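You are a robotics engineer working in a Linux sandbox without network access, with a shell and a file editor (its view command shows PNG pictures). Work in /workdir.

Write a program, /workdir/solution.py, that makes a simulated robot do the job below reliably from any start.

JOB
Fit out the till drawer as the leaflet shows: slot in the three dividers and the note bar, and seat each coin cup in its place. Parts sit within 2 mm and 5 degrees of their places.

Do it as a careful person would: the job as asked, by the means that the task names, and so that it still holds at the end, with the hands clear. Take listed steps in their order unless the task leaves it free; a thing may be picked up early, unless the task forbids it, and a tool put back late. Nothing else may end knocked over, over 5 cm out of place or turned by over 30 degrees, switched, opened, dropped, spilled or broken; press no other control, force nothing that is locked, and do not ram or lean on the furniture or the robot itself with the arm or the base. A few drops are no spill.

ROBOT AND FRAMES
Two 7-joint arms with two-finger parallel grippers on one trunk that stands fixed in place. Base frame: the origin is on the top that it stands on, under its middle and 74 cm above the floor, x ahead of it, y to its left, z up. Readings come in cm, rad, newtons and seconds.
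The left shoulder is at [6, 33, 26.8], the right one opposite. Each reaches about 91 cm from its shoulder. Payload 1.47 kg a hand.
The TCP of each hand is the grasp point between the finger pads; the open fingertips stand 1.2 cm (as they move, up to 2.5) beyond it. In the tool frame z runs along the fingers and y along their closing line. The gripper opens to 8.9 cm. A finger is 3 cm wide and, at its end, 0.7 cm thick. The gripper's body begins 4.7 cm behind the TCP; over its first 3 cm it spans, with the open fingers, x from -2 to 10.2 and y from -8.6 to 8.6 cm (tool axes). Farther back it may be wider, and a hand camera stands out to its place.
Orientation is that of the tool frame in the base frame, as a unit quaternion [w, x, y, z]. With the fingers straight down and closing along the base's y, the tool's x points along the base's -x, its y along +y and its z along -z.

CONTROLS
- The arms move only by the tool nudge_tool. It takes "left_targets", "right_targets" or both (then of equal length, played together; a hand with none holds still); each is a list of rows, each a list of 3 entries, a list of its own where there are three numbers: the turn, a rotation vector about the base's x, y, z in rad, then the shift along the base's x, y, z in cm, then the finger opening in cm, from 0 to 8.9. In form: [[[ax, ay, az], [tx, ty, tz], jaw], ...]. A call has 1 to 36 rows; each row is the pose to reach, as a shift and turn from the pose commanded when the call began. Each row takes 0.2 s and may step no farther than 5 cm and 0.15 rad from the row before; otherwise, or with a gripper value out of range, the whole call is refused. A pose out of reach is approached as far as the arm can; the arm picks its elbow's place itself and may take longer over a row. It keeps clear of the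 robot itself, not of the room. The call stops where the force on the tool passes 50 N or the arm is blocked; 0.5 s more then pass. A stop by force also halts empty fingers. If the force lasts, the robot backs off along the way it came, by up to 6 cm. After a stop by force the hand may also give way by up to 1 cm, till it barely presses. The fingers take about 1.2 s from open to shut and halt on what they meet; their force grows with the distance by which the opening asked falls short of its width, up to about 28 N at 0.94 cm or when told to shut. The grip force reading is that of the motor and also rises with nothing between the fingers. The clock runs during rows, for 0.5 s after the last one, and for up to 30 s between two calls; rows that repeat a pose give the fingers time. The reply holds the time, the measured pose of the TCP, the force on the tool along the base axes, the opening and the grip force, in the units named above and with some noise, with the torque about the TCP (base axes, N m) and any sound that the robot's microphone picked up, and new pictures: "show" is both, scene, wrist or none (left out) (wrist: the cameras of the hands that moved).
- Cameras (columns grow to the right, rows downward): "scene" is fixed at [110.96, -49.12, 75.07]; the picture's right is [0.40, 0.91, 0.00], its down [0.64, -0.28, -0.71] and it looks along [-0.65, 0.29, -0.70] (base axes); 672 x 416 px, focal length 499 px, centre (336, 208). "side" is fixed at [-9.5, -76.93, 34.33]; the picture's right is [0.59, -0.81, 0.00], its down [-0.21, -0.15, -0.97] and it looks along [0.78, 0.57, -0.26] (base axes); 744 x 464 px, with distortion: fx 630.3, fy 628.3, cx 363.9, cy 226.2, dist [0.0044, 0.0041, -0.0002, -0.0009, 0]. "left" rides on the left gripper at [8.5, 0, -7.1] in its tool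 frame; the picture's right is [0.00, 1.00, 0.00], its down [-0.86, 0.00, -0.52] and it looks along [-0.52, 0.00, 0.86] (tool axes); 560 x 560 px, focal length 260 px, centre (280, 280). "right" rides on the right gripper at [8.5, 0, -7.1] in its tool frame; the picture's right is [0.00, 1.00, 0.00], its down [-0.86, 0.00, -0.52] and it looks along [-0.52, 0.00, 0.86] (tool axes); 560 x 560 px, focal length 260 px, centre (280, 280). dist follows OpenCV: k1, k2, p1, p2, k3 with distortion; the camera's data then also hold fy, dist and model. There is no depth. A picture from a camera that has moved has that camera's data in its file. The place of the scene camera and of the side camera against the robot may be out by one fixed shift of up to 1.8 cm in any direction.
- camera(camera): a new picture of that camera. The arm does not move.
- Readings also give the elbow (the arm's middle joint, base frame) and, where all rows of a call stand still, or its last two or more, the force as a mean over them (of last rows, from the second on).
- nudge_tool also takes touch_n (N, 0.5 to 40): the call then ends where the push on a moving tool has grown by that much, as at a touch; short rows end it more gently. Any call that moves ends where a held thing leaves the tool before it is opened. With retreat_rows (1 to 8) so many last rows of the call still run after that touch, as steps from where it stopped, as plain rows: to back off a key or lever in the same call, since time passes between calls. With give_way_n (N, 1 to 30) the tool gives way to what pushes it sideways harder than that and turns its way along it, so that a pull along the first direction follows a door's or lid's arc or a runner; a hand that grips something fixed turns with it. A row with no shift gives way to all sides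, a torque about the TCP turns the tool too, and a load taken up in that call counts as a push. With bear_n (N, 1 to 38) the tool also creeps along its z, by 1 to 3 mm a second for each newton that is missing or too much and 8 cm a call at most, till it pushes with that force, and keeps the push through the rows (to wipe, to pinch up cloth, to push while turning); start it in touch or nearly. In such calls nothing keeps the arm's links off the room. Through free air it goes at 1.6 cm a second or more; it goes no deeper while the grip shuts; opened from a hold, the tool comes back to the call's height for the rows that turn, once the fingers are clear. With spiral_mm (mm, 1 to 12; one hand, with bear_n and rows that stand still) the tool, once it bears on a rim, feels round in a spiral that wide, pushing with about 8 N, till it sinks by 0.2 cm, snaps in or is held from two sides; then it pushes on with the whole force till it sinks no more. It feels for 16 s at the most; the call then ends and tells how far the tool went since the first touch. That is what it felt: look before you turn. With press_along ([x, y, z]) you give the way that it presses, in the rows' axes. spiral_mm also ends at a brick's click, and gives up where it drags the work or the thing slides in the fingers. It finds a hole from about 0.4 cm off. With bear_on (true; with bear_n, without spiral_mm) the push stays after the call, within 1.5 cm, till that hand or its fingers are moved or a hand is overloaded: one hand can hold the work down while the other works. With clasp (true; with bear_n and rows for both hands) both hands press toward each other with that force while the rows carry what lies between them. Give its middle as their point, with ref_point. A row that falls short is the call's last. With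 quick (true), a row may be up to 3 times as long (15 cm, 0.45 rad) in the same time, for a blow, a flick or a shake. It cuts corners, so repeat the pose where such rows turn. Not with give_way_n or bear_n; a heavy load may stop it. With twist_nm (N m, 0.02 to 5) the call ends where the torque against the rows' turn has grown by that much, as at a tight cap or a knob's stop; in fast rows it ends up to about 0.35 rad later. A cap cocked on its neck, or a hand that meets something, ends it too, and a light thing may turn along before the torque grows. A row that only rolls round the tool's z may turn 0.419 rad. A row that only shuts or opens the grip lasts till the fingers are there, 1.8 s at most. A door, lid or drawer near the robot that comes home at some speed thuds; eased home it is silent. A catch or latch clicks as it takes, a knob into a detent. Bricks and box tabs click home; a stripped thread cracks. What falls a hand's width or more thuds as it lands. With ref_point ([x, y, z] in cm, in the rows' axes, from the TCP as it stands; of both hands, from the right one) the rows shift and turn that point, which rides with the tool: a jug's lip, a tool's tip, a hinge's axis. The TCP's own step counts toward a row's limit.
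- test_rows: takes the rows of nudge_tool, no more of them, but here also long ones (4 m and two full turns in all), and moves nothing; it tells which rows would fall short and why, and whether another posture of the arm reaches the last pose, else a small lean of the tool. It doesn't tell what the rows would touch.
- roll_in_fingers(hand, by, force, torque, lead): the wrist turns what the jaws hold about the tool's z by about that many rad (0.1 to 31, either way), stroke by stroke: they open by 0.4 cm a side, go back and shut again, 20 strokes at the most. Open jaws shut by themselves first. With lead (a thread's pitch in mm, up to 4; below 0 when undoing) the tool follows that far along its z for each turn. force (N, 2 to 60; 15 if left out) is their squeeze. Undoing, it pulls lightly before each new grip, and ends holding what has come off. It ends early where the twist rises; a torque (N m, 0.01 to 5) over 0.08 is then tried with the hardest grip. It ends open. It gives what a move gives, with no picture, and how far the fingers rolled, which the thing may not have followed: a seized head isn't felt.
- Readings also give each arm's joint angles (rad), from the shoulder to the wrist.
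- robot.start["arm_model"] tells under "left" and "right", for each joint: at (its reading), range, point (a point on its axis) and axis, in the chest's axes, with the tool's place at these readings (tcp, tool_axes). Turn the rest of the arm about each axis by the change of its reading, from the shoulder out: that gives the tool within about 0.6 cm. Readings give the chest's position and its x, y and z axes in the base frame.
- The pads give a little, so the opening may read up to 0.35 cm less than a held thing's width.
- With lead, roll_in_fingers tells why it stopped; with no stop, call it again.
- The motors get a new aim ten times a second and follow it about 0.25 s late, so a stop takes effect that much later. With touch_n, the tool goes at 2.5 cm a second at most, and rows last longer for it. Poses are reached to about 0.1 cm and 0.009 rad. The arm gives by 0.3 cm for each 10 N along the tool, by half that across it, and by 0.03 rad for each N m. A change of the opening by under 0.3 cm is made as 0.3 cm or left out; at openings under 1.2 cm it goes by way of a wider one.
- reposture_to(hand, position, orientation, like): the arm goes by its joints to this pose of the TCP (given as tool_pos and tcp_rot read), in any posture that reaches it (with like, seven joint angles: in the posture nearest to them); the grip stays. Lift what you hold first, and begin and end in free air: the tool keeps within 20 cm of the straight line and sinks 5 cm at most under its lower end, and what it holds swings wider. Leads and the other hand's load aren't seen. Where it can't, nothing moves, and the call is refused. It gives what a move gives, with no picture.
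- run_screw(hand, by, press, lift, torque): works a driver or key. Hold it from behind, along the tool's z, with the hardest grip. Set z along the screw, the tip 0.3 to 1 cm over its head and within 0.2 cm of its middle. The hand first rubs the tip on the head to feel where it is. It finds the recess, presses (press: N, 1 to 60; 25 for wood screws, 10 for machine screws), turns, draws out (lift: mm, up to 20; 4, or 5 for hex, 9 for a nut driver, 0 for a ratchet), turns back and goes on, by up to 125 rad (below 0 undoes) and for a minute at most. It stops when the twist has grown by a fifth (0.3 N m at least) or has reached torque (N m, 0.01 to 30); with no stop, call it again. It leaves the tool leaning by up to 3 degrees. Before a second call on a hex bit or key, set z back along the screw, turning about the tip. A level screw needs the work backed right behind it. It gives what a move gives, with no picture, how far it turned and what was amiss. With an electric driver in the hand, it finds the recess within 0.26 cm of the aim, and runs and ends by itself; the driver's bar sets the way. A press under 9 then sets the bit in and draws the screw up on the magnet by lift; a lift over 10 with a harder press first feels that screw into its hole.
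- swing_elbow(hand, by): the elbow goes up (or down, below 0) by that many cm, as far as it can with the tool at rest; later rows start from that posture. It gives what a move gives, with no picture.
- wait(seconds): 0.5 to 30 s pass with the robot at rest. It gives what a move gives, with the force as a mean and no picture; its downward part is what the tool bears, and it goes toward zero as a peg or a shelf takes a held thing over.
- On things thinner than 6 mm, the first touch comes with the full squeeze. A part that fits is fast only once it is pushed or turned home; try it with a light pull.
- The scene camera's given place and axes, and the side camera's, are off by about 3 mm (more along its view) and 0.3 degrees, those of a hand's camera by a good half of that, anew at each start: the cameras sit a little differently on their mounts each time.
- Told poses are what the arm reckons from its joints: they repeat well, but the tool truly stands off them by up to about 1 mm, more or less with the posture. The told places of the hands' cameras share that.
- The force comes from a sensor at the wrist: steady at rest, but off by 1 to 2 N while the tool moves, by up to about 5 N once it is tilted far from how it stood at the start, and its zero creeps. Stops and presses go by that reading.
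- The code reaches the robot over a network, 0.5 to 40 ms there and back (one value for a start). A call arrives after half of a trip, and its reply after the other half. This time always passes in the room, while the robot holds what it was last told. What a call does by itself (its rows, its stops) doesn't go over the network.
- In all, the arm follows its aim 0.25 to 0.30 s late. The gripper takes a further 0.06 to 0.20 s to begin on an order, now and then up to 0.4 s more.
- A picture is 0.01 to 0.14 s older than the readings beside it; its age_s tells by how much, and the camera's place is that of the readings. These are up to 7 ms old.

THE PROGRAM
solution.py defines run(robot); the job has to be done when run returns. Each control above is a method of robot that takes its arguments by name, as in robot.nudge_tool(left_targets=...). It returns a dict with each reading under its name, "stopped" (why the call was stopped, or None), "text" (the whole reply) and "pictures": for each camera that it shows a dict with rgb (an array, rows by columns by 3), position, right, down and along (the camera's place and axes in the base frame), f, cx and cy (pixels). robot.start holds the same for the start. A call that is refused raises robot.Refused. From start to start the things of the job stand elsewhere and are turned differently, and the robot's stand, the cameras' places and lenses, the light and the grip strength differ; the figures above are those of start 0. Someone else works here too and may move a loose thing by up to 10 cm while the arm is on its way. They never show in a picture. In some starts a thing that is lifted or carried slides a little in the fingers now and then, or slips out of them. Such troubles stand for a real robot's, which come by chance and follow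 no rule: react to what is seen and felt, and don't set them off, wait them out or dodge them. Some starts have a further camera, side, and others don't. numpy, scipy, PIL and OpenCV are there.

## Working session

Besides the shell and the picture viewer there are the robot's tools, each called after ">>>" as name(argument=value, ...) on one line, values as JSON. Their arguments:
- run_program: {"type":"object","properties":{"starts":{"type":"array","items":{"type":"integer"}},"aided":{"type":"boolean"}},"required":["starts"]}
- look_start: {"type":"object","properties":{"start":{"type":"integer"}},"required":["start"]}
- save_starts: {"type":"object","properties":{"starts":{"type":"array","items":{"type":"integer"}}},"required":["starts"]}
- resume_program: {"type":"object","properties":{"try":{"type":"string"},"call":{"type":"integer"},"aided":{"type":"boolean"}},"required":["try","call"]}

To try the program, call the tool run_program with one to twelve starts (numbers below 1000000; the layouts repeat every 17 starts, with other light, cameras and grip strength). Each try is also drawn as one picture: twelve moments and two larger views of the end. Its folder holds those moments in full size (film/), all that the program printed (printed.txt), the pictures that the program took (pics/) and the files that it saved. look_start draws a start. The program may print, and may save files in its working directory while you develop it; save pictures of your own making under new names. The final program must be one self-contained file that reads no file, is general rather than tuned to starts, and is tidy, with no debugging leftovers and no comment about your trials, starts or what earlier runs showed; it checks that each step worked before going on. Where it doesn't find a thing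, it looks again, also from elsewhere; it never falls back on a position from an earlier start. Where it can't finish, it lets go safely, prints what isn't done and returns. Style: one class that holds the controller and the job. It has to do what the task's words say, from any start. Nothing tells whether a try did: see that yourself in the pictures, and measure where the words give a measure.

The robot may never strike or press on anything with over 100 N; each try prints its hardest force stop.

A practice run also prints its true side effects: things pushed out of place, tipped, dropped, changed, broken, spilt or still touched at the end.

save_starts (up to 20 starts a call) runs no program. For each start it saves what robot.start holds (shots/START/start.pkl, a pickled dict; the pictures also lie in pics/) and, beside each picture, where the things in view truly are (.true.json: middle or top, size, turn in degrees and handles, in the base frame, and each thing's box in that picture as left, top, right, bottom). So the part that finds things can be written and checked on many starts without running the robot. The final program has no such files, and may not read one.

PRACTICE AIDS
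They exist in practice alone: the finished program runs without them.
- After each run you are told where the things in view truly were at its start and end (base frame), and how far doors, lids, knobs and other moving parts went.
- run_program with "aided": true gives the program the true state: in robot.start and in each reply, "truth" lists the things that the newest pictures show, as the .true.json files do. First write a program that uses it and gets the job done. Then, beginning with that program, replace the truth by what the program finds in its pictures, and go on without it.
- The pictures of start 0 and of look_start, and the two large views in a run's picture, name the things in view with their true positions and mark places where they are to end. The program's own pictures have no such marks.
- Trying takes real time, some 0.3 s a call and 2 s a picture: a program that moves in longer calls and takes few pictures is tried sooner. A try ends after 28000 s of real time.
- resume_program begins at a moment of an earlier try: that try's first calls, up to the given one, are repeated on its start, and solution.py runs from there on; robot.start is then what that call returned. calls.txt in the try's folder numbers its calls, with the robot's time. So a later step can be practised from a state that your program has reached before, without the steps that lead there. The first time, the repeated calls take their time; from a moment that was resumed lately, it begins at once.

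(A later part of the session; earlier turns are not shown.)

```bash
cd /workdir; cat src/f_job.py
```

```text
    # ---- planning

    def free_places(self, part):
        """The part's places in the drawer, but for those that another part has taken or lies across."""
        shaft = np.array([(part.shape.corners[0], part.shape.high + 15 * UP)])
        others = [other for other in self.parts if other.known and other is not part]
        points = [middle_of(other) for other in others if other.seat is not None and other.shape is part.shape]
        points += [dot for other in others if other.seat is None for dot in transform(other.pose, other.shape.dots)]
        poses = [self.drawer.pose @ place for place in part.places]
        return [pose for pose in poses if not within(np.reshape(points, (-1, 3)), pose, shaft, -0.1).any()]

    def resting_places(self, part):
        """Sets of poses in which to leave a cup on the empty rack: upright, nearly so, or on its side."""
        if not self.rack.known:
            self.find_rack()
        spots = transform(self.rack.pose, [(-1, y, RACK_TOP) for y in (-7, 0, 7)])
        cups = [middle_of(other) for other in self.known(part) if other.shape is CUP]
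        spot = min(spots, key=lambda spot: sum(np.linalg.norm(spot - middle) < 10 for middle in cups) +
                   1 / np.linalg.norm(spot - self.shoulder["right"]))
        sets = [[grounded(CUP, make_pose(spot, yaw * UP) @ make_pose(turn=tilt * direction(side)), spot[2])
                 for yaw, side in product(np.arange(8) * np.pi / 4, np.arange(4 if tilt else 1) * np.pi / 2)]
                for tilt in (0, 0.3, np.pi / 2)]
        outward = direction(heading(spot - self.shoulder["right"]))
        return [*sets[:2], [pose for pose in sets[2] if pose[:3, 2] @ outward > 0.3]]

    def tried(self, pose):
        """How often about this pose of the hand, or of a dragged part, has been tried in vain."""
        return sum(np.abs(offset(pose, other) / np.repeat([1, 0.2], 3)).max() < 1 for other in self.attempts)

    def strain(self, tool):
        """How unwelcome a pose of the right hand is, near the table; infinite where it is out of the question."""
        if lean_of(tool) > 0.9:
            return np.inf
        worst = max(self.awkwardness(pose) for pose in (tool, backed(tool, 5)))
        return 2 * lean_of(tool) + 3 * worst ** 2 + self.overhang(tool) + self.tried(tool) if worst < 1 else np.inf

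    def takes(self, part, grasps, others):
        """The grasps, with their costs, by which the hand gets at the part among the others; the easiest first."""
        takes = [(grasp.cost + self.strain(part.pose @ grasp.tool), grasp) for grasp in grasps]
        for cost, grasp in sorted(takes, key=lambda take: take[0]):
            stages = ((0, grasp.opening), (0, grasp.width + 0.5), (1.5, grasp.opening), (3, grasp.opening))
            if np.isfinite(cost) and all(
                    hand_clears(backed(part.pose @ grasp.tool, back), jaw, [*others, part], floor_under(part))
                    for back, jaw in stages):
                yield cost, grasp

    def puts(self, part, takes, goals, margin):
        """The grasps and goals with which the hand can set the part down and let go; the easiest first."""
        puts = [(cost + self.strain(goal @ grasp.tool), grasp, goal) for cost, grasp in takes for goal in goals]
        for cost, grasp, goal in sorted(puts, key=lambda put: put[0]):
            if np.isfinite(cost) and all(
                    hand_clears(moved(goal @ grasp.tool, rise * UP), grasp.width + 1.2, self.known(part), margin=margin)
                    for rise in (0, 1.5, 3)):
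                yield grasp, goal

    def plan(self, part, grasps, goals):
        """The easiest grasp by which the hand can take the part and bring it to one of the goals, if there is any."""
        takes = islice(self.takes(part, grasps, self.known(part)), 120)
        for grasp, goal in islice(self.puts(part, takes, goals, 0.12), 15):
            take, load = part.pose @ grasp.tool, transform(inverse(grasp.tool), part.shape.corners)
            fetch = self.route(self.aim["right"], backed(take, 7), self.load())
            if self.reachable(*fetch, take, *self.route(take, goal @ grasp.tool, load)):
                return grasp
        return None

    def open_goals(self, goals, margin=-0.05):
        """Those of the goals that suit the way in which the right hand now holds its part; the easiest first."""
        hold = self.held["right"]
        grasp = SimpleNamespace(tool=inverse(hold.grip), width=hold.width)
        return (goal for _, goal in self.puts(hold.part, [(0, grasp)], goals, margin))

    def choose(self, goals):
        """The easiest of the goals to which the right hand can bring its part, if there is any."""
        for goal in islice(self.open_goals(goals), 10):
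            if self.reachable(*self.route(self.aim["right"], goal @ inverse(self.held["right"].grip), self.load())):
                return goal
        return None

    def roomy_shifts(self, part):
        """Ways to slide a part: first those after which it can be taken, and of them lengthwise and untried ones.

        The drawer or the rack under it may go along where the way is blocked, and must not stray far.
        """
        others, along = self.known(part), direction(heading(part.pose[:3, 0]))
        grasps = cup_grasps() if part.shape is CUP else slat_grasps(part.shape, [0])[::2]
        options = []
        for x, y in (*product((-5, 5, -7, 7, -2.5, 2.5), [0]), *product([0], (-1.5, 1.5, -3.5, 3.5))):
            shift = x * along + y * np.cross(UP, along)
            way = [moved(part.pose, share * shift + 0.2 * UP) for share in (0.25, 0.5, 0.75, 1)]
            blocked = max(buried(part.shape, pose, others) for pose in way)
            if self.stray(part, shift) < (3 if blocked > 0.02 else 9) and in_work_area(way[-1][:3, 3], 5):
                options.append((0.1 * abs(abs(x) - 5) + abs(y) + 30 * blocked + 3 * self.tried(way[-1]), shift))
        options.sort(key=lambda option: option[0])
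        trial = copy(part)
        for _, shift in options:
            trial.pose = moved(part.pose, shift)
            if any(self.takes(trial, grasps, others)):
                yield shift
        yield from (shift for _, shift in options)

    def stray(self, part, shift):
        """How far the drawer or the rack, whichever is nearer to the part, would be from its origin after the shift."""
        carrier = min((self.drawer, self.rack), key=lambda thing: np.linalg.norm(middle_of(thing) - middle_of(part)))
        return np.linalg.norm(carrier.pose[:3, 3] + shift - carrier.origin)

    def sweeps(self, part, tool, shift):
        """Whether the closed hand can go from this pose by the shift, touching nothing but the part."""
        return self.strain(tool) + self.strain(moved(tool, shift)) < 4 and all(
            hand_clears(moved(tool, share * shift), 0, self.known(part)) for share in np.linspace(0, 1, 6))

    def finger_behind(self, part, shift):
        """The best pose in which the closed fingertips stand a little behind the part and can push it, if any."""
        ahead, dots = unit(shift), transform(part.pose, part.shape.dots)
        rear = middle_of(part) * (1, 1, 0) + (((dots - middle_of(part)) @ ahead).min() - PUSH_GAP) * ahead
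        heights = np.arange(max(dots[:, 2].min(), 0) + 0.2, dots[:, 2].max() - 0.25, 0.15)
        options = product(heights, (0, -0.5, 0.5, -1, 1, -1.7, 1.7), (1, 3, 0, 2))
        for z, aside, quarter in sorted(options, key=lambda option: option[0] + abs(option[1]) - 0.5 * (option[2] % 2)):
            spot = rear + aside * np.cross(UP, ahead) - (0.75 if quarter % 2 else FINGER_HALF) * ahead
            tool = hand_pose(spot + (z + fingertip_reach(0)) * UP, heading(ahead) + quarter * np.pi / 2)
            meets = not hand_clears(moved(tool, (PUSH_GAP + 0.6) * ahead + 0.2 * UP), 0, [part], margin=0)
            if meets and hand_clears(tool, 0, [part]) and self.sweeps(part, tool, shift + PUSH_GAP * ahead):
                return tool
        return None

    def finger_rest(self, part, shift):
        """A pose in which the closed fingertips touch the part from above and can go along with it, if any."""
        middle, along = middle_of(part), direction(heading(part.pose[:3, 0]))
        across = np.cross(UP, along)
        length, width = min(part.shape.high[0], 8), np.abs(across @ part.pose[:3, :3]) @ part.shape.half
        for x, y, quarter in product((0, -0.25, 0.25, -0.5, 0.5), (0, -0.4, 0.4, -0.8, 0.8), (0, 2, 1, 3)):
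            spot, yaw = middle + x * length * along + y * width * across, heading(along) + quarter * np.pi / 2
            tools = (hand_pose(spot + rise * UP, yaw) for rise in np.arange(8, 1, -0.15))
            tool = next((tool for tool in tools if not hand_clears(tool, 0, [part], margin=0)), None)
            if tool is not None and self.sweeps(part, tool, shift):
                return tool
        return None

    # ---- taking and letting go

    def grip(self, part, grasp, hand="right"):
        """Bring the open fingers round the part, look at it on the way and between them, and close them."""
        self.lookout_views = {}
        self.confirm(part)
        self.move(backed(part.pose @ grasp.tool, 6), hand=hand)
        try:
            if self.feel_to(part.pose @ grasp.tool, 6, hand=hand) > 0.4:
                raise RuntimeError(f"the fingers met something on the way to the {part.name}")
            self.confirm(part)
            self.set_jaw(0, hand)
            if abs(self.width(hand) - grasp.width) > 0.12 + 0.05 * grasp.width:
                raise RuntimeError(f"the fingers missed the {part.name}")
        except RuntimeError:
            self.attempts.append(part.pose @ grasp.tool)
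            self.set_jaw(grasp.opening, hand)
            self.move(backed(self.aim[hand], 6), hand=hand, step=1)
            raise
        grip = gripped(inverse(self.tool(hand)) @ part.pose, grasp)
        self.held[hand] = SimpleNamespace(part=part, grasp=grasp, width=self.width(hand), grip=grip, first_grip=grip)

    def take(self, part, grasp):
        """Fetch the part with the right hand, and lift it gently."""
        self.jaw["right"] = grasp.opening
        self.travel(backed(part.pose @ grasp.tool, 7))
        self.grip(part, grasp)
        self.move(moved(self.aim["right"], 2 * UP), step=0.5)

    def let_go(self, hand="right"):
        """Open the fingers and draw them away: upward, or backward from a part that the other hand holds."""
        self.set_jaw(min(self.held.pop(hand).width + 1.2, JAW_OPEN), hand)
        self.move(backed(self.aim[hand], 8) if self.held else moved(self.aim[hand], 4 * UP), hand=hand, step=1)
        self.lookout_views = {}

    def set_down(self, part, goal):
        """Lower the held part onto what lies under the goal and let go of it."""
        self.travel(moved(goal, 5 * UP) @ inverse(self.held["right"].grip))
        self.refit_held([self.look(slack=1e-3)])
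        self.feel_to(moved(goal, -0.4 * UP) @ inverse(self.held["right"].grip), 6)
        self.attempts.append(self.tool())
        self.let_go()
        part.known = False

    def push(self, tool, shift):
        """Lower the closed fingertips to the pose behind a part, and push that along by the shift."""
        self.travel(backed(tool, 5))
        if self.feel_to(tool, 5) < 0.3:
            self.feel_to(moved(tool, shift + PUSH_GAP * unit(shift)), 5)
            self.move(moved(self.aim["right"], -0.4 * unit(shift)))

    def drag(self, tool, shift):
        """Press the closed fingertips on a part at the pose, and draw that along by the shift."""
        self.travel(backed(tool, 5))
        self.feel_to(backed(tool, -1), 5)
        self.follow(self.path(self.aim["right"], moved(self.aim["right"], shift), "right", 0.4), bear_n=5)

    def slide(self, part):
        """Slide a part that lies too close to other things to where there is room."""
        ways = [(self.finger_behind, self.push)]
        if self.stray(part, 0) < 2:
            ways.append((self.finger_rest, self.drag))
        for shift in self.roomy_shifts(part):
            for finger_pose, action in ways:
                tool = finger_pose(part, shift)
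                if tool is not None:
                    self.attempts.append(moved(part.pose, shift))
                    self.jaw["right"] = 0
                    action(tool, shift)
                    self.move(backed(self.aim["right"], 5), step=1)
                    return self.forget()
        raise RuntimeError(f"the hand can't get at the {part.name}")

    # ---- changing the grip on a slat

    def upright_roll(self, tool, grip):
        """The left wrist's roll from this pose that best brings the held slat's top up, after how well it does."""
        angles = np.arange(-2.6, 2.6, 0.05) - self.wrist_roll(tool, "left")
        return max(((tool @ make_pose(turn=angle * UP) @ grip)[2, 2] - 0.01 * abs(angle), angle) for angle in angles)

    def hand_to_left(self):
        """Hold out the slat, and let the left hand take it by one end."""
        hold = self.held["right"]
        part, tool = hold.part, inverse(hold.grip)
        options = []
        for end, roll in product((1, -1), np.arange(16) * np.pi / 8):
            pose = offered(part.shape, end, roll)
            for grasp in end_grasps(part.shape, end):
                left = pose @ grasp.tool
                crowding = max(0, 11 - np.linalg.norm((grasp.tool - tool)[:3, 3]))
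                cost = self.strain(pose @ tool) + 3 * self.awkwardness(left, "left") ** 2 + crowding
                options.append((cost - 5 * self.upright_roll(left, inverse(grasp.tool))[0], pose, grasp))
        for _, pose, grasp in sorted(options, key=lambda option: option[0])[:8]:
            if self.reachable(moved(self.aim["right"], 8 * UP), pose @ tool):
                self.travel(pose @ tool)
                if self.reachable(backed(pose @ grasp.tool, 9), backed(pose @ grasp.tool, -0.5), hand="left"):
                    self.jaw["left"] = grasp.opening
                    self.move(backed(pose @ grasp.tool, 9), hand="left")
                    self.grip(part, grasp, "left")
                    self.let_go()
                    return
        raise RuntimeError(f"the hands can't meet to turn the {part.name}")

    def take_from_left(self):
        """Let the left hand turn its slat upright, and take that from above."""
        hold, start = self.held["left"], self.aim["left"]
        angle = self.upright_roll(start, hold.grip)[1]
        self.move(*(start @ make_pose(turn=share * angle * UP) for share in (0.25, 0.5, 0.75, 1)), hand="left")
        grasp = self.plan(hold.part, seating_grasps(hold.part.shape), self.free_places(hold.part))
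        if grasp is None:
            raise RuntimeError(f"the right hand can't get at the {hold.part.name} in the left one")
        self.jaw["right"] = grasp.opening
        self.move(backed(hold.part.pose @ grasp.tool, 7))
        self.grip(hold.part, grasp)
        self.let_go("left")
        self.park_left()

    # ---- seating

    def line_up(self, part, place, helped):
        """Bring the held part just above its place, as closely as the pictures tell."""
        above = make_pose((RIM_Z + 0.4 - place[2, 3]) * UP) @ place
        for _ in range(4):
            self.measure_held(part, helped)
            if not list(self.open_goals([self.drawer.pose @ place], -0.18)):
                raise RuntimeError(f"the {part.name} has slid too far in the fingers")
            goal = self.drawer.pose @ above @ inverse(self.held["right"].grip)
            shift, turn = difference(goal, self.aim["right"])
            self.feel_to(goal, 6, step=0.5)
            if np.linalg.norm(shift) < 0.15 and np.linalg.norm(turn) < 0.012:
                return

    def lower(self, part, place, helped):
        """Lower the lined-up part by feel. Tells whether it got home."""
        depth = offset(part.pose, self.drawer.pose @ place)[2]
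        for force, most in ((6, 1.3), (6, 6), (10, 6), (14, 6)):
            self.feel_to(moved(self.aim["right"], -min(depth + 0.4, most) * UP), force)
            self.measure_held(part, helped)
            before, error = depth, offset(part.pose, self.drawer.pose @ place)
            depth = error[2]
            if depth < 0.15:
                return True
            if depth > before - 0.15 or abs(error[4]) * part.shape.high[0] > 0.3:
                break
        return False

    def insert(self, part, goal):
        """Seat the held part at the goal, let go of it, and see that it stays there."""
        place = inverse(self.drawer.pose) @ goal
        self.travel(moved(goal, (FITTED_TOP + 3.4 - place[2, 3]) * UP) @ inverse(self.held["right"].grip))
        helped = part.shape is not CUP and self.bring_left()
        for _ in range(4):
            self.line_up(part, place, helped)
            if self.lower(part, place, helped):
                break
            self.move(moved(self.aim["right"], (RIM_Z + 1 - part.pose[2, 3]) * UP), step=0.5)
            self.measure_held(part, helped, doubt=True)
        else:
            raise RuntimeError(f"the {part.name} would not go in")
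        part.seat = place
        self.let_go()
        self.set_drawer(self.drawer.pose)
        if helped:
            self.park_left()
        views = [self.look(slack=1e-3)]
        self.track_drawer(views)
        if self.seat_error(views, part) > 0.25:
            self.check_seats([part])

    # ---- the job

    def pick(self, due):
        """Take one of the parts that are due: so that it can be seated, or else in any way; or else make room."""
        due = [part for part in due if self.free_places(part)] or due
        for part in due:
            grasp = self.plan(part, seating_grasps(part.shape), self.free_places(part))
            if grasp:
                return self.take(part, grasp)
        for part in due:
            if part.shape is CUP:
                grasps = cup_grasps() + seating_grasps(CUP)
                plans = (self.plan(part, grasps, goals) for goals in self.resting_places(part))
            else:
                plans = [self.plan(part, slat_grasps(part.shape), [moved(part.pose, 6 * UP)])]
            for grasp in filter(None, plans):
                return self.take(part, grasp)
        return self.slide(due[0])

    def deliver(self):
        """Seat the part in the right hand, or else see to a better grip on it."""
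        hold = self.held["right"]
        goal = self.choose(self.free_places(hold.part)) if abs(inverse(hold.grip)[0, 3]) < 5.5 else None
        if goal is not None:
            return self.insert(hold.part, goal)
        if hold.part.shape is not CUP:
            return self.hand_to_left()
        for goal in map(self.choose, self.resting_places(hold.part)):
            if goal is not None:
                return self.set_down(hold.part, goal)
        raise RuntimeError(f"the {hold.part.name} can't be set down from this grip")

    def next_step(self):
        """Do the next thing that the state of the work asks for. Tells whether the job is finished."""
        loose = [part for part in self.parts if part.seat is None]
        if "left" in self.held:
            self.take_from_left()
        elif not self.calibrated:
            self.make_room()
            self.calibrate()
        elif not self.drawer.known:
            self.find_drawer()
        elif self.held:
            self.deliver()
        elif not loose:
            self.check_seats(self.parts)
            return True
        elif not self.rack.known and loose[0].shape is not CUP:
            self.find_rack()
        else:
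            due = [part for part in loose if part.shape is loose[0].shape]
            self.survey(due)
            if all(part.seat is None for part in due):
                self.untwist()
                self.pick([part for part in due if part.known])
        return False

    def make_room(self):
        """Bring both hands up and the left one out of the way."""
        self.rise(15)
        if not self.held:
            self.jaw["right"] = 0
        self.rise(35, "left")
        self.park_left()
        self.untwist()

    def forget(self):
        """Forget where the things were that may have moved."""
        self.lookout_views = {}
        for thing in (self.drawer, self.rack, *self.parts):
            thing.known = thing.seat is not None or any(thing is hold.part for hold in self.held.values())

    def recover(self):
        """After a trouble: leave a part to the hand that took it last, and make ready to look around."""
        if len(self.held) == 2:
            self.let_go(next(iter(self.held)))
        if "left" not in self.held:
            self.forget()
            self.make_room()

    def give_up(self):
        """Lower what the hands hold till it touches, let go of it, and tell what is left to do."""
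        for hand in ("left", "right"):
            try:
                if hand in self.held:
                    part = self.held[hand].part
                    drop = grounded(part.shape, part.pose)[:3, 3] - part.pose[:3, 3]
                    self.feel_to(moved(self.aim[hand], drop), 6, hand=hand)
                    self.let_go(hand)
                self.rise(20, hand)
            except (RuntimeError, self.robot.Refused) as trouble:
                print(trouble)
        print("Not done:", ", ".join(part.name for part in self.parts if part.seat is None) or "the last check")

    def run(self):
        """Take one step after another till the job is done. After any trouble, look around and go on from there."""
        troubles, troubled = Counter(), False
        for _ in range(MOST_STEPS):
            try:
                if troubled:
                    self.recover()
                troubled = False
                if self.next_step():
                    return
            except Exception as trouble:
                print(trouble)
                troubles[str(trouble)] += 1
                troubled = True
                if troubles[str(trouble)] == MOST_REPEATS:
                    break
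        self.give_up()


def run(robot):
    TillFitter(robot).run()
```

```bash
cd /workdir; cat src/z_dev.py; cat t14.py; cat lg.sh; cat rs.sh; ls runs | tail -40
```

```text
# ---- development hook (not part of the final program)
import pickle as _pk, time as _time, traceback as _tb
np.set_printoptions(precision=3, suppress=True, linewidth=200)
_LOG = open('dev.txt', 'w')
def dbg(*a):
    print(*a, file=_LOG, flush=True)
def _fmt(t): return f"{middle_of(t).round(2)} {Rotation.from_matrix(t.pose[:3,:3]).as_euler('xyz',True).round(1)}"
def _hook(name, after):
    old = getattr(TillFitter, name, None)
    if old is None: return
    def new(self, *a, **k):
        try:
            r = old(self, *a, **k)
        except RuntimeError as e:
            if not getattr(e, 'told', 0): dbg(f"[{self.reading['clock']:.0f}] !! {name}: {e} | {self.reading['stopped']} w {self.width()} {self.tool()[:3,3]} {self.reading['right_joint angles']} {_dump(self, _LAST[-2:], 'drawer')}"); e.told = 1
            raise
        s = after(self, r, *a, **k)
        if s: dbg(f"[{self.reading['clock']:.0f}] {name}: {s}")
        return r
    setattr(TillFitter, name, new)
_N = [0]; _LAST = []
def _dump(self, views, tag):
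    _N[0] += 1
    vs = [copy(v) for v in views]
    for v in vs: v.rgb = cv2.imencode('.jpg', v.rgb.clip(0, 255).round().astype(np.uint8), [1, 97, cv2.IMWRITE_JPEG_SAMPLING_FACTOR, cv2.IMWRITE_JPEG_SAMPLING_FACTOR_444])[1]
    _pk.dump((tag, vs, [(t.name, t.pose, 0, t.known) for t in (self.drawer, *self.parts, self.rack)]), open(f'd{_N[0]:03d}.pkl', 'wb'))
    return f"d{_N[0]}"
def _held(self, views, part, *a, **k):
    place = min(part.places, key=lambda p: apart(part.shape, part.pose, self.drawer.pose @ p))
    o = offset(part.pose, self.drawer.pose @ place)
    return (f"{_dump(self, views, part.name)} off {(o[:3]*10).round(2)} {(o[3:]*1e3).round(1)} ag",
            *[f"{agreement([v], t, self.known()):.2f}" for v in views for t in (part, self.drawer)],
            f"grip {self.held['right'].grip[:3,3].round(2)}")
_hook('measure_held', lambda *a, **k: ' '.join(_held(*a, **k)))
_hook('calibrate', lambda s, r: f"{_fmt(s.drawer)} mount {(offset(s.mount['right'].pose, np.eye(4))*[10,10,10,1e3,1e3,1e3]).round(1)}")
for _n in ('search_slat', 'search_cup'): _hook(_n, lambda s, r, part, spot: f"{part.name} {tuple(map(int,spot))} {r[0]:.2f} {_fmt(SimpleNamespace(shape=part.shape,pose=r[1]))}" + (' '+_dump(s, [v for k,v in s.lookout_views.items() if k[0]==spot], part.name) if r[0] < .86 or len(s.lookout_views)>2 else ''))
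_hook('find_rack', lambda s, r: f"{_fmt(s.rack)} {[int(p.known) for p in s.parts]}")
_hook('seat_error', lambda s, r, views, part: f"{part.name} {r:.2f} {agreement(views, part, s.known()):.2f} n{len(views)}")
_hook('choose', lambda s, r, goals: f"{None if r is None else r[:3,3].round(1)}")
for _n in ('finger_rest', 'finger_behind'): _hook(_n, lambda s, r, part, shift: f"{shift.round(1)} {None if r is None else r[:3,3].round(1)}")
_hook('slide', lambda s, r, part: f"{part.name} F {s.reading['right_wrist_force']}")
_hook('set_jaw', lambda s, r, o, hand='right': f"{hand} {o:.1f} -> {s.width(hand)} F {s.reading['right_wrist_force']} {s.reading['left_wrist_force']}")
_hook('confirm', lambda s, views, part: f"{part.name} {_fmt(part)} {agreement(views, part, s.known()):.2f} {_dump(s, views, part.name)}")
_hook('bring_left', lambda s, r: f"{r} {s.tool('left')[:3,3]} apart {hands_apart(s.tool(), s.tool('left')):.1f}")
_hook('plan', lambda s, r, part, *a: f"{part.name} " + ("None" if r is None else f"tool {r.tool[:3,3].round(1)} z {r.tool[:3,2].round(2)} w {r.width:.1f}/{r.opening:.1f}"))
_hook('feel_to', lambda s, r, *a, **k: f"short {r:.2f} F {s.reading['right_wrist_force']} T {s.reading['right_ft_torque']} w {s.width()} {(s.reading['stopped'] or '')[:22]}")
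_hook('line_up', lambda s, r, *a: f"aim err {(np.concatenate(difference(s.tool(), s.aim['right']))*[10,10,10,1e3,1e3,1e3]).round(1)}")
_hook('look', lambda s, r, *a, **k: _LAST.__setitem__(slice(None), _LAST[-1:] + [r]))
_hook('travel', lambda s, r, goal: f"{goal[:3,3].round(0)} {np.round(s.reading['right_joint angles'],1)} roll {s.wrist_roll(goal):.1f}")
_hook('reposture', lambda s, r, hand: f"{hand} {s.tool(hand)[:3,3]} {s.reading[hand+'_joint angles']}")
_hook('park_left', lambda s, r: f"{s.tool('left')[:3,3]} {s.reading['left_joint angles']}")
for _n in ('take', 'insert', 'survey', 'find_drawer', 'move', 'nudge', 'next_step', 'recover', 'grip', 'check_seats', 'hand_to_left', 'take_from_left'): _hook(_n, lambda *a, **k: None)

class _Proxy:
    """Counts calls; in practice it may also open the jaws on the way, to try the recovery."""
    def __init__(s, r):
        s.r, s.n, s.f, s.drops = r, 0, None, []
    def __getattr__(s, name):
        a = getattr(s.r, name)
        if name in ('start', 'Refused'): return a
        def call(**k):
            s.n += 1
            return a(**k)
        return call
    def nudge_tool(s, **k):
        hold = s.f.held.get('right'); rows = k.get('right_targets'); s.n += 1
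        if hold and rows and [p is hold.part for p in s.f.parts].index(True) in s.drops and len(rows) > 5 and 'touch_n' not in k and np.linalg.norm(rows[-1][1][:2]) > 6:
            s.drops.remove([p is hold.part for p in s.f.parts].index(True))
            n = int(s.rng.choice([1, 2, 2, 3, 3, 4]) if s.rng.random() < EARLY else s.rng.integers(4, len(rows)))
            rows = [list(r) for r in (rows + rows[-1:] * 3)[:n + 3]]
            for r in rows[n:]: r[2] = min(hold.width + 1.5, 8.9)
            dbg(f'DROP {hold.part.name} at row {n} of {len(k["right_targets"])}')
            s.r.nudge_tool(right_targets=rows); s.n += 1
            return dict(s.r.nudge_tool(right_targets=[[[0, 0, 0], [0, 0, 0], 0]]), stopped='dropped')
        return s.r.nudge_tool(**k)
def _things(f): return (f.drawer, f.rack, *f.parts)
def _save(f):
    st = {k: v for k, v in vars(f).items() if k not in ('robot', 'drawer', 'rack', 'parts', 'held', 'lookout_views')}
    st['reading'] = {k: v for k, v in f.reading.items() if k != 'pictures'}
    held = {h: {**vars(o), 'part': [p is o.part for p in f.parts].index(True)} for h, o in f.held.items()}
    _pk.dump((st, [{k: v for k, v in vars(t).items() if k not in ('shape', 'places', 'homes')} for t in _things(f)], held, f.robot.n), open(f's{f.robot.n}.pkl', 'wb'))
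    dbg(f'STEP {f.robot.n}')
def _load(f, blob):
    st, things, held, f.robot.n = _pk.loads(blob)
    vars(f).update(st)
    for t, d in zip(_things(f), things): vars(t).update(d)
    for t in _things(f):
        if t.origin is None and t.pose[:3, 3].any(): t.origin = t.pose[:3, 3]
    f.held = {h: SimpleNamespace(**{**o, 'part': f.parts[o['part']]}) for h, o in held.items()}
_step = TillFitter.next_step
def _next(f):
    _save(f)
    try: return _step(f)
    except RuntimeError: raise
    except Exception:
        dbg('!! OTHER', _tb.format_exc()); raise
TillFitter.next_step = _next
STATES, CHANCE, SEED, EARLY, TEST = None, [0] * 7, 0, 0.55, None
def snapshot(f, name, cam='scene'):
    cv2.imwrite(name + '.jpg', np.asarray(f.robot.camera(camera=cam)['pictures'][cam]['rgb'])[:, :, ::-1])
def run(robot):
    t0 = _time.time()
    try:
        r = _Proxy(robot)
        STATE = STATES and min(STATES, key=lambda b: abs(_pk.loads(b)[0]['reading']['clock'] - robot.start.get('clock', 0)) + np.abs(np.subtract(_pk.loads(b)[0]['reading']['right_joint angles'], robot.start.get('right_joint angles', 0))).sum())
        if STATE:
            robot.start.update({**_pk.loads(STATE)[0]['reading'], 'arm_model': {h: {'point': [[6, y, 0]]} for h, y in (('left', 33), ('right', -33))}})
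        f = r.f = TillFitter(r)
        if STATE: _load(f, STATE)
        r.rng = np.random.default_rng(int(abs(np.sum(f.reading['right_joint angles'])) * 1e4) + (0 if STATE else int(np.asarray(robot.start['pictures']['scene']['rgb']).sum())) + SEED)
        r.drops = [i for i in range(7) if r.rng.random() < CHANCE[i]]
        TEST(f) if TEST else f.run()
    except Exception:
        dbg(_tb.format_exc()); print('CRASH')
    dbg('real', round(_time.time() - t0), 'cpu', round(_time.process_time()))
# offline replay of measure_held over the dumps of a run
exec(open('t12.py').read()); import re,sys,time
np.set_printoptions(precision=2,suppress=True,linewidth=160)
def loadviews(run,n):
    tag,vs,th=pickle.load(open(f'runs/{run}/d{int(n):03d}.pkl','rb'))
    for v in vs: v.rgb=cv2.imdecode(v.rgb,1).astype(np.float32); v.sway=np.eye(4)
    return vs,th
def holds(run):
    out=[]; step=None
    for l in open(f'runs/{run}/dev.txt'):
        if l.startswith('STEP'): step=int(l.split()[1]); out.append((step,[]))
        m=re.search(r'\] measure_held: d(\d+) ',l)
        if m: out[-1][1].append(int(m.group(1)))
    return [o for o in out if o[1]]
def replay(run,step,dumps,patch=None):
    f=state(run,step); hold=f.held['right']; part=hold.part; rows=[]
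    for n in dumps:
        vs,th=loadviews(run,n)
        f.tool=lambda hand='right': vs[0].hands[int(hand=='right')][0]
        f.look=lambda hand='right',slack=0: vs[int(hand=='left')]
        f.set_drawer(th[0][1]); part.pose=f.tool()@hold.grip
        try: f.measure_held(part,len(vs)>1)
        except RuntimeError as e: rows.append([np.nan]*8); continue
        place=min(part.places,key=lambda p: apart(part.shape,part.pose,f.drawer.pose@p))
        o=offset(part.pose,f.drawer.pose@place)
        g=offset(inverse(hold.grip),hold.grasp.tool)
        rows.append([*(hold.grip[:3,3]*10),g[4]*1e3,agreement(vs[:1],part,f.known()),o[0]*10,o[1]*10,o[2]*10])
    return part.name,np.array(rows)
if __name__=='__main__':
    name,r=replay('033_start107',144,range(30,40)); print(r)
#!/bin/sh
# lg.sh RUN [from-pattern] : the notable lines of a run
awk -v p="${2:-.}" '$0~p{f=1} f' runs/$1/dev.txt | awk '/^STEP/{s=$2;next} {print s, $0}' | grep '!!\|real\|DROP\|slide\|finger_\|search_\|plan.*w [0-9]\|choose: None\|Error\|File' | sed 's/|.* d/ d/; s/ note divider/ note/' | cut -c1-125
#!/bin/sh
# rs.sh 'RUN:CALL RUN:CALL ..' ['extra python'] : dev build that resumes with the state saved at "STEP CALL" of those runs
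cd /workdir; ./build.sh
python - "$1" >> solution.py <<'P'
import sys
print('STATES =', [open('runs/%s/s%s.pkl' % tuple(a.split(':')), 'rb').read() for a in sys.argv[1].split()])
P
printf '%s\n' "$2" >> solution.py
python -c "import ast;ast.parse(open('solution.py').read())"
024_start1
024_start12
024_start15
024_start25
024_start6
025_start0
026_start12
027_start12
028_start15
029_start11
029_start13
029_start16
029_start2
029_start3
029_start4
029_start5
029_start9
030_start2
031_start13
032_start0
032_start1
032_start10
032_start12
032_start14
032_start15
032_start25
032_start6
032_start7
033_start101
033_start102
033_start103
033_start104
033_start105
033_start106
033_start107
033_start108
033_start109
033_start110
033_start111
033_start112
```

```bash
cd /workdir; cat t12.py; time python t14.py; grep -n "measure_held\|feel_to\|line_up\|STEP\|!!" runs/033_start107/dev.txt | awk '/STEP 144/{f=1} f' | head -70 | cut -c1-190
```

```text
# offline: load a saved STEP state: f=state(run,n)
exec(open('t4.py').read()); _src=''.join(open(f).read() for f in sorted(glob.glob('src/[a-y]_*.py'))); exec(_src)
def state(run,n):
    st,things,held,_=pickle.load(open(f'runs/{run}/s{n}.pkl','rb'))
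    f=TillFitter(NS(start={**st['reading'],'arm_model':{h:{'point':[[6,y,0]]} for h,y in (('left',33),('right',-33))}}))
    vars(f).update(st); f.reachable=lambda *a,**k:True
    for t,d in zip((f.drawer,f.rack,*f.parts),things): vars(t).update(d)
    f.held={h:NS(**{**o,'part':f.parts[o['part']]}) for h,o in held.items()}
    return f
[[  1.12   0.97  21.67   7.89   0.38   2.63  -0.01  52.44]
 [ -1.64   0.77  21.96  12.06   0.87  -2.09   0.24  16.68]
 [ -2.54   0.48  22.03   8.53   0.41  -3.56  -0.04   3.99]
 [ -1.85   0.7   21.85   8.62   0.82  -1.99  -0.32   0.26]
 [ -2.23   1.    21.72  10.06   0.41  -3.1    0.12  21.38]
 [  2.08   0.84  20.09 -14.34   0.44   1.1    0.26  23.05]
 [  1.89   0.76  19.56 -21.74   0.61   0.48   0.36  16.8 ]
 [ -2.11   0.49  19.41 -18.     0.6   -3.84  -0.07   3.72]
 [ -3.23   0.43  20.42  -5.19   0.21  -4.18   0.78   2.06]
 [ -1.26   0.58  20.13 -25.45   0.54  -1.97   0.36   1.51]]
107:STEP 144
111:[195] measure_held: d30 off [ 2.74 -0.03 52.43] [1.  6.3 0.4] ag 0.37 0.87 0.81 0.93 grip [0.12 0.09 2.17]
112:[199] feel_to: short 0.03 F [0.3, 0.2, 0.2] T [-0.02, 0.04, 0.01] w 1.2 
113:[199] measure_held: d31 off [ 0.56  0.27 16.75] [ 4.5 -3.8 -2.2] ag 0.88 0.82 0.82 0.91 grip [0.1  0.07 2.19]
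114:[200] feel_to: short 0.06 F [0.4, 0.3, 0.2] T [-0.03, 0.06, 0.02] w 1.2 
115:[200] line_up: aim err [ 0.4  0.2 -0.2  3.9 -3.2 -1.9]
116:[202] feel_to: short 0.02 F [0.4, 0.2, 0.2] T [0.0, 0.07, 0.03] w 1.2 
117:[202] measure_held: d32 off [-3.58  0.03  4.02] [ 6.6 -4.   0.7] ag 0.44 0.81 0.85 0.93 grip [-0.25  0.05  2.2 ]
118:[204] feel_to: short 0.42 F [0.3, -0.2, 1.3] T [0.0, 0.09, 0.02] w 1.2 stopped in row 4 (righ
119:[204] measure_held: d33 off [-0.93 -0.03  2.88] [  4.5 -36.5   1.4] ag 0.55 0.82 0.76 0.93 grip [-0.07  0.05  1.92]
120:[206] measure_held: d34 off [ 0.67  0.38 24.19] [  4.9 -26.2   0.1] ag 0.57 0.85 0.69 0.92 grip [0.16 0.08 1.9 ]
121:[206] measure_held: d35 off [ 0.73  0.35 23.48] [  4.8 -24.9   1.9] ag 0.43 0.85 0.80 0.92 grip [0.17 0.08 1.96]
122:[211] feel_to: short 0.05 F [0.4, 0.0, 0.4] T [0.0, 0.06, 0.01] w 1.2 
123:[211] measure_held: d36 off [ 0.29  0.45 17.14] [ 5.9 -7.7  1.1] ag 0.61 0.82 0.72 0.91 grip [0.17 0.07 1.92]
124:[212] feel_to: short 0.06 F [0.5, 0.0, 0.1] T [0.01, 0.08, 0.01] w 1.2 
125:[212] line_up: aim err [0.3 0.2 0.4 1.7 2.  1. ]
126:[214] feel_to: short 0.02 F [0.6, 0.3, 0.6] T [0.0, 0.02, 0.02] w 1.2 
127:[214] measure_held: d37 off [0.35 0.15 4.83] [ 2.1 -5.4  1.5] ag 0.56 0.83 0.68 0.92 grip [0.21 0.03 1.82]
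128:[215] feel_to: short 0.82 F [-0.1, 0.0, 1.3] T [0.01, 0.0, 0.01] w 1.2 stopped in row 3 (righ
129:[215] measure_held: d38 off [0.38 0.9  3.09] [ 1.1 11.3  1.7] ag 0.26 0.84 0.86 0.94 grip [0.13 0.04 1.92]
130:[218] feel_to: short 0.63 F [0.5, -0.1, 0.6] T [0.0, 0.06, 0.01] w 1.2 stopped in row 3 (righ
131:[218] measure_held: d39 off [-1.56  0.36  1.81] [  3.  -21.2   1.4] ag 0.54 0.84 0.86 0.93 grip [-0.08  0.06  1.98]
132:[220] measure_held: d40 off [ 5.6   0.2  23.64] [  2.8 -21.2   2.4] ag 0.55 0.89 0.57 0.92 grip [0.63 0.06 1.96]
133:[220] measure_held: d41 off [ 6.18 -0.06 22.76] [  3.8 -12.2   0.5] ag 0.59 0.87 0.59 0.92 grip [0.68 0.05 2.05]
134:[224] feel_to: short 0.05 F [0.2, -0.1, 0.0] T [0.02, 0.03, 0.01] w 1.2 
135:[224] measure_held: d42 off [-2.62  0.32 17.74] [-0.1 -2.6  1.4] ag 0.56 0.87 0.67 0.93 grip [0.41 0.07 2.01]
136:[225] feel_to: short 0.04 F [0.4, -0.3, 0.3] T [0.05, 0.05, 0.01] w 1.2 
137:[225] measure_held: d43 off [ 1.87  0.29 17.31] [-0.4 -2.2 -0.7] ag 0.56 0.85 0.60 0.89 grip [0.55 0.07 1.98]
138:[226] feel_to: short 0.03 F [0.2, -0.1, 0.1] T [0.02, 0.03, 0.01] w 1.2 
139:[226] measure_held: d44 off [-0.96  0.   17.43] [-1.6 -3.1  1.1] ag 0.55 0.83 0.65 0.93 grip [0.46 0.07 1.97]
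140:[229] feel_to: short 0.06 F [0.3, -0.1, 0.3] T [0.02, 0.05, 0.01] w 1.2 
141:[229] line_up: aim err [ 0.1 -0.5  0.  -1.3 -2.7  0.9]
142:[230] feel_to: short 0.16 F [0.0, -0.5, 3.3] T [0.04, 0.37, 0.06] w 1.2 
143:[230] measure_held: d45 off [-2.31 -0.23  7.4 ] [-0.1 44.7  2.7] ag 0.56 0.84 0.68 0.94 grip [0.17 0.06 1.81]
144:[232] measure_held: d46 off [-2.98 -0.4  21.61] [-1.  38.7  2. ] ag 0.60 0.85 0.73 0.92 grip [0.21 0.08 1.81]
145:[232] measure_held: d47 off [-2.96 -0.41 21.5 ] [-1.1 39.5  2.2] ag 0.61 0.88 0.73 0.91 grip [0.21 0.08 1.82]
146:[236] feel_to: short 0.04 F [0.4, 0.1, 0.2] T [0.01, 0.06, 0.02] w 1.2 
147:[236] measure_held: d48 off [ 0.03  0.3  17.58] [  2.5 -12.6   2.1] ag 0.53 0.84 0.69 0.92 grip [0.19 0.05 1.72]
148:[239] feel_to: short 0.04 F [0.4, 0.1, 0.2] T [-0.01, 0.06, 0.01] w 1.2 
149:[239] line_up: aim err [-0.1  0.3  0.2 -1.1 -0.5  1.8]
150:[240] feel_to: short 0.17 F [0.7, 0.2, 2.7] T [-0.02, -0.05, 0.03] w 1.2 
151:[240] measure_held: d49 off [0.78 0.06 4.35] [-1.2  1.7  2.6] ag 0.55 0.83 0.73 0.95 grip [0.21 0.05 1.84]
152:[242] feel_to: short 0.83 F [0.8, 0.2, 0.4] T [0.03, 0.05, 0.06] w 1.2 stopped in row 3 (righ
153:[242] measure_held: d50 off [0.35 0.02 2.32] [  1.  -15.6   0.2] ag 0.58 0.82 0.87 0.95 grip [0.15 0.06 1.88]
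154:[245] feel_to: short 0.58 F [-2.2, -1.4, 8.3] T [0.02, -0.13, 0.05] w 1.2 
155:[245] measure_held: d51 off [1.23 0.2  1.82] [ -0.6 -14.5   0.2] ag 0.58 0.84 0.85 0.94 grip [0.12 0.06 1.9 ]
156:[247] measure_held: d52 off [ 1.24  0.35 18.68] [-4.  -7.  -0.2] ag 0.61 0.86 0.76 0.92 grip [0.16 0.05 1.9 ]
157:[247] !! insert: the note bar would not go in | None w 1.2 [ 55.7  -10.84   7.98] [0.356, 0.428, 0.07, 1.927, -0.049, 0.78, 0.436] d53
159:STEP 221
161:STEP 223
165:[261] measure_held: d54 off [-0.29 -0.51 52.21] [ 2.1  3.1 -2.8] ag 0.59 0.88 0.75 0.94 grip [0.16 0.09 1.91]
166:[264] feel_to: short 0.03 F [0.4, -0.1, 0.1] T [0.03, 0.06, 0.02] w 1.2 
167:[264] measure_held: d55 off [ 0.28 -0.16 16.9 ] [ 3.3  3.2 -4.2] ag 0.45 0.83 0.72 0.93 grip [0.15 0.08 1.89]
168:[267] feel_to: short 0.05 F [0.3, 0.0, 0.3] T [0.01, 0.04, 0.02] w 1.2 
169:[267] line_up: aim err [ 0.3 -0.2 -0.3  2.8  2.8 -3.6]
170:[268] feel_to: short 0.02 F [2.0, 1.6, 1.1] T [0.02, 0.09, 0.13] w 1.2 
171:[268] measure_held: d56 off [0.44 0.01 4.01] [5.3 3.8 0. ] ag 0.52 0.81 0.84 0.93 grip [0.14 0.06 1.88]
172:[270] feel_to: short 0.65 F [0.2, 0.7, 1.4] T [-0.02, -0.01, 0.11] w 1.2 stopped in row 3 (righ
173:[270] measure_held: d57 off [0.4  0.11 2.49] [2.1 1.8 0.2] ag 0.57 0.80 0.84 0.92 grip [0.15 0.04 1.9 ]
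174:[271] feel_to: short 0.58 F [-2.1, -0.7, 9.3] T [-0.08, -0.15, 0.1] w 1.2 
175:[271] measure_held: d58 off [0.78 0.9  5.26] [  3.3 -38.5  -3.2] ag 0.36 0.82 0.62 0.95 grip [0.11 0.04 1.53]
176:[274] measure_held: d59 off [ 0.13  0.28 15.05] [ 2.7 -9.4 -0.7] ag 0.60 0.84 0.74 0.92 grip [0.17 0.06 1.84]
177:[274] measure_held: d60 off [ 0.17  0.34 15.67] [  3.1 -16.9  -1.1] ag 0.61 0.86 0.69 0.92 grip [0.17 0.06 1.78]
178:[277] feel_to: short 0.07 F [0.1, 0.8, 0.1] T [0.01, 0.08, 0.09] w 1.2 
179:[277] measure_held: d61 off [ 0.49 -0.07 15.83] [-0.8 11.8  1.8] ag 0.58 0.82 0.74 0.92 grip [0.16 0.08 1.85]
180:[278] feel_to: short 0.09 F [0.3, 0.1, 0.1] T [0.0, 0.05, 0.02] w 1.2 
181:[278] line_up: aim err [ 0.6 -0.1  0.5  0.9 -1.9 -0.2]
182:[280] feel_to: short 0.06 F [0.4, 0.2, 0.3] T [-0.02, 0.06, 0.02] w 1.2 
183:[280] measure_held: d62 off [0.1  1.1  4.87] [  1.1 -10.3  -0.1] ag 0.16 0.78 0.73 0.92 grip [0.13 0.03 1.74]
184:[282] feel_to: short 0.77 F [0.2, -0.2, 1.3] T [0.0, 0.0, 0.06] w 1.2 stopped in row 3 (righ
real	0m11.911s
user	0m23.176s
sys	0m0.120s
```

```bash
cd /workdir; cat dd.py; python dd.py 033_start107 1.3 30 31 33
```

```text
# dd.py run n [n..]: overlay of dumped views
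import sys; exec(open('t4.py').read())
def loaddump(run,n):
    tag,vs,th=pickle.load(open(f'runs/{run}/d{int(n):03d}.pkl','rb'))
    for v in vs: v.rgb=cv2.imdecode(v.rgb,1).astype(np.float32)
    parts={p.name:p for p in make_parts()+[make_part('drawer',DRAWER),make_part('rack',RACK)]}
    for name,pose,g,k in th: p=parts[name]; p.pose,p.ground,p.known=pose,g,k
    return tag,vs,parts
if __name__=='__main__':
    ims=[]; sc=float(sys.argv[2])
    for n in sys.argv[3:]:
        tag,vs,parts=loaddump(sys.argv[1],n); kn=[p for p in parts.values() if p.known or p.name==tag]
        ims+=[cv2.resize(draw(v,kn)[:860],None,fx=sc/2,fy=sc/2,interpolation=cv2.INTER_AREA) for v in vs]
    c=min(len(ims),int(1700/ims[0].shape[1]))
    while len(ims)%c: ims.append(ims[0]*0)
    cv2.imwrite('v/b.jpg',np.vstack([np.hstack(ims[i:i+c]) for i in range(0,len(ims),c)]),[1,92])
```

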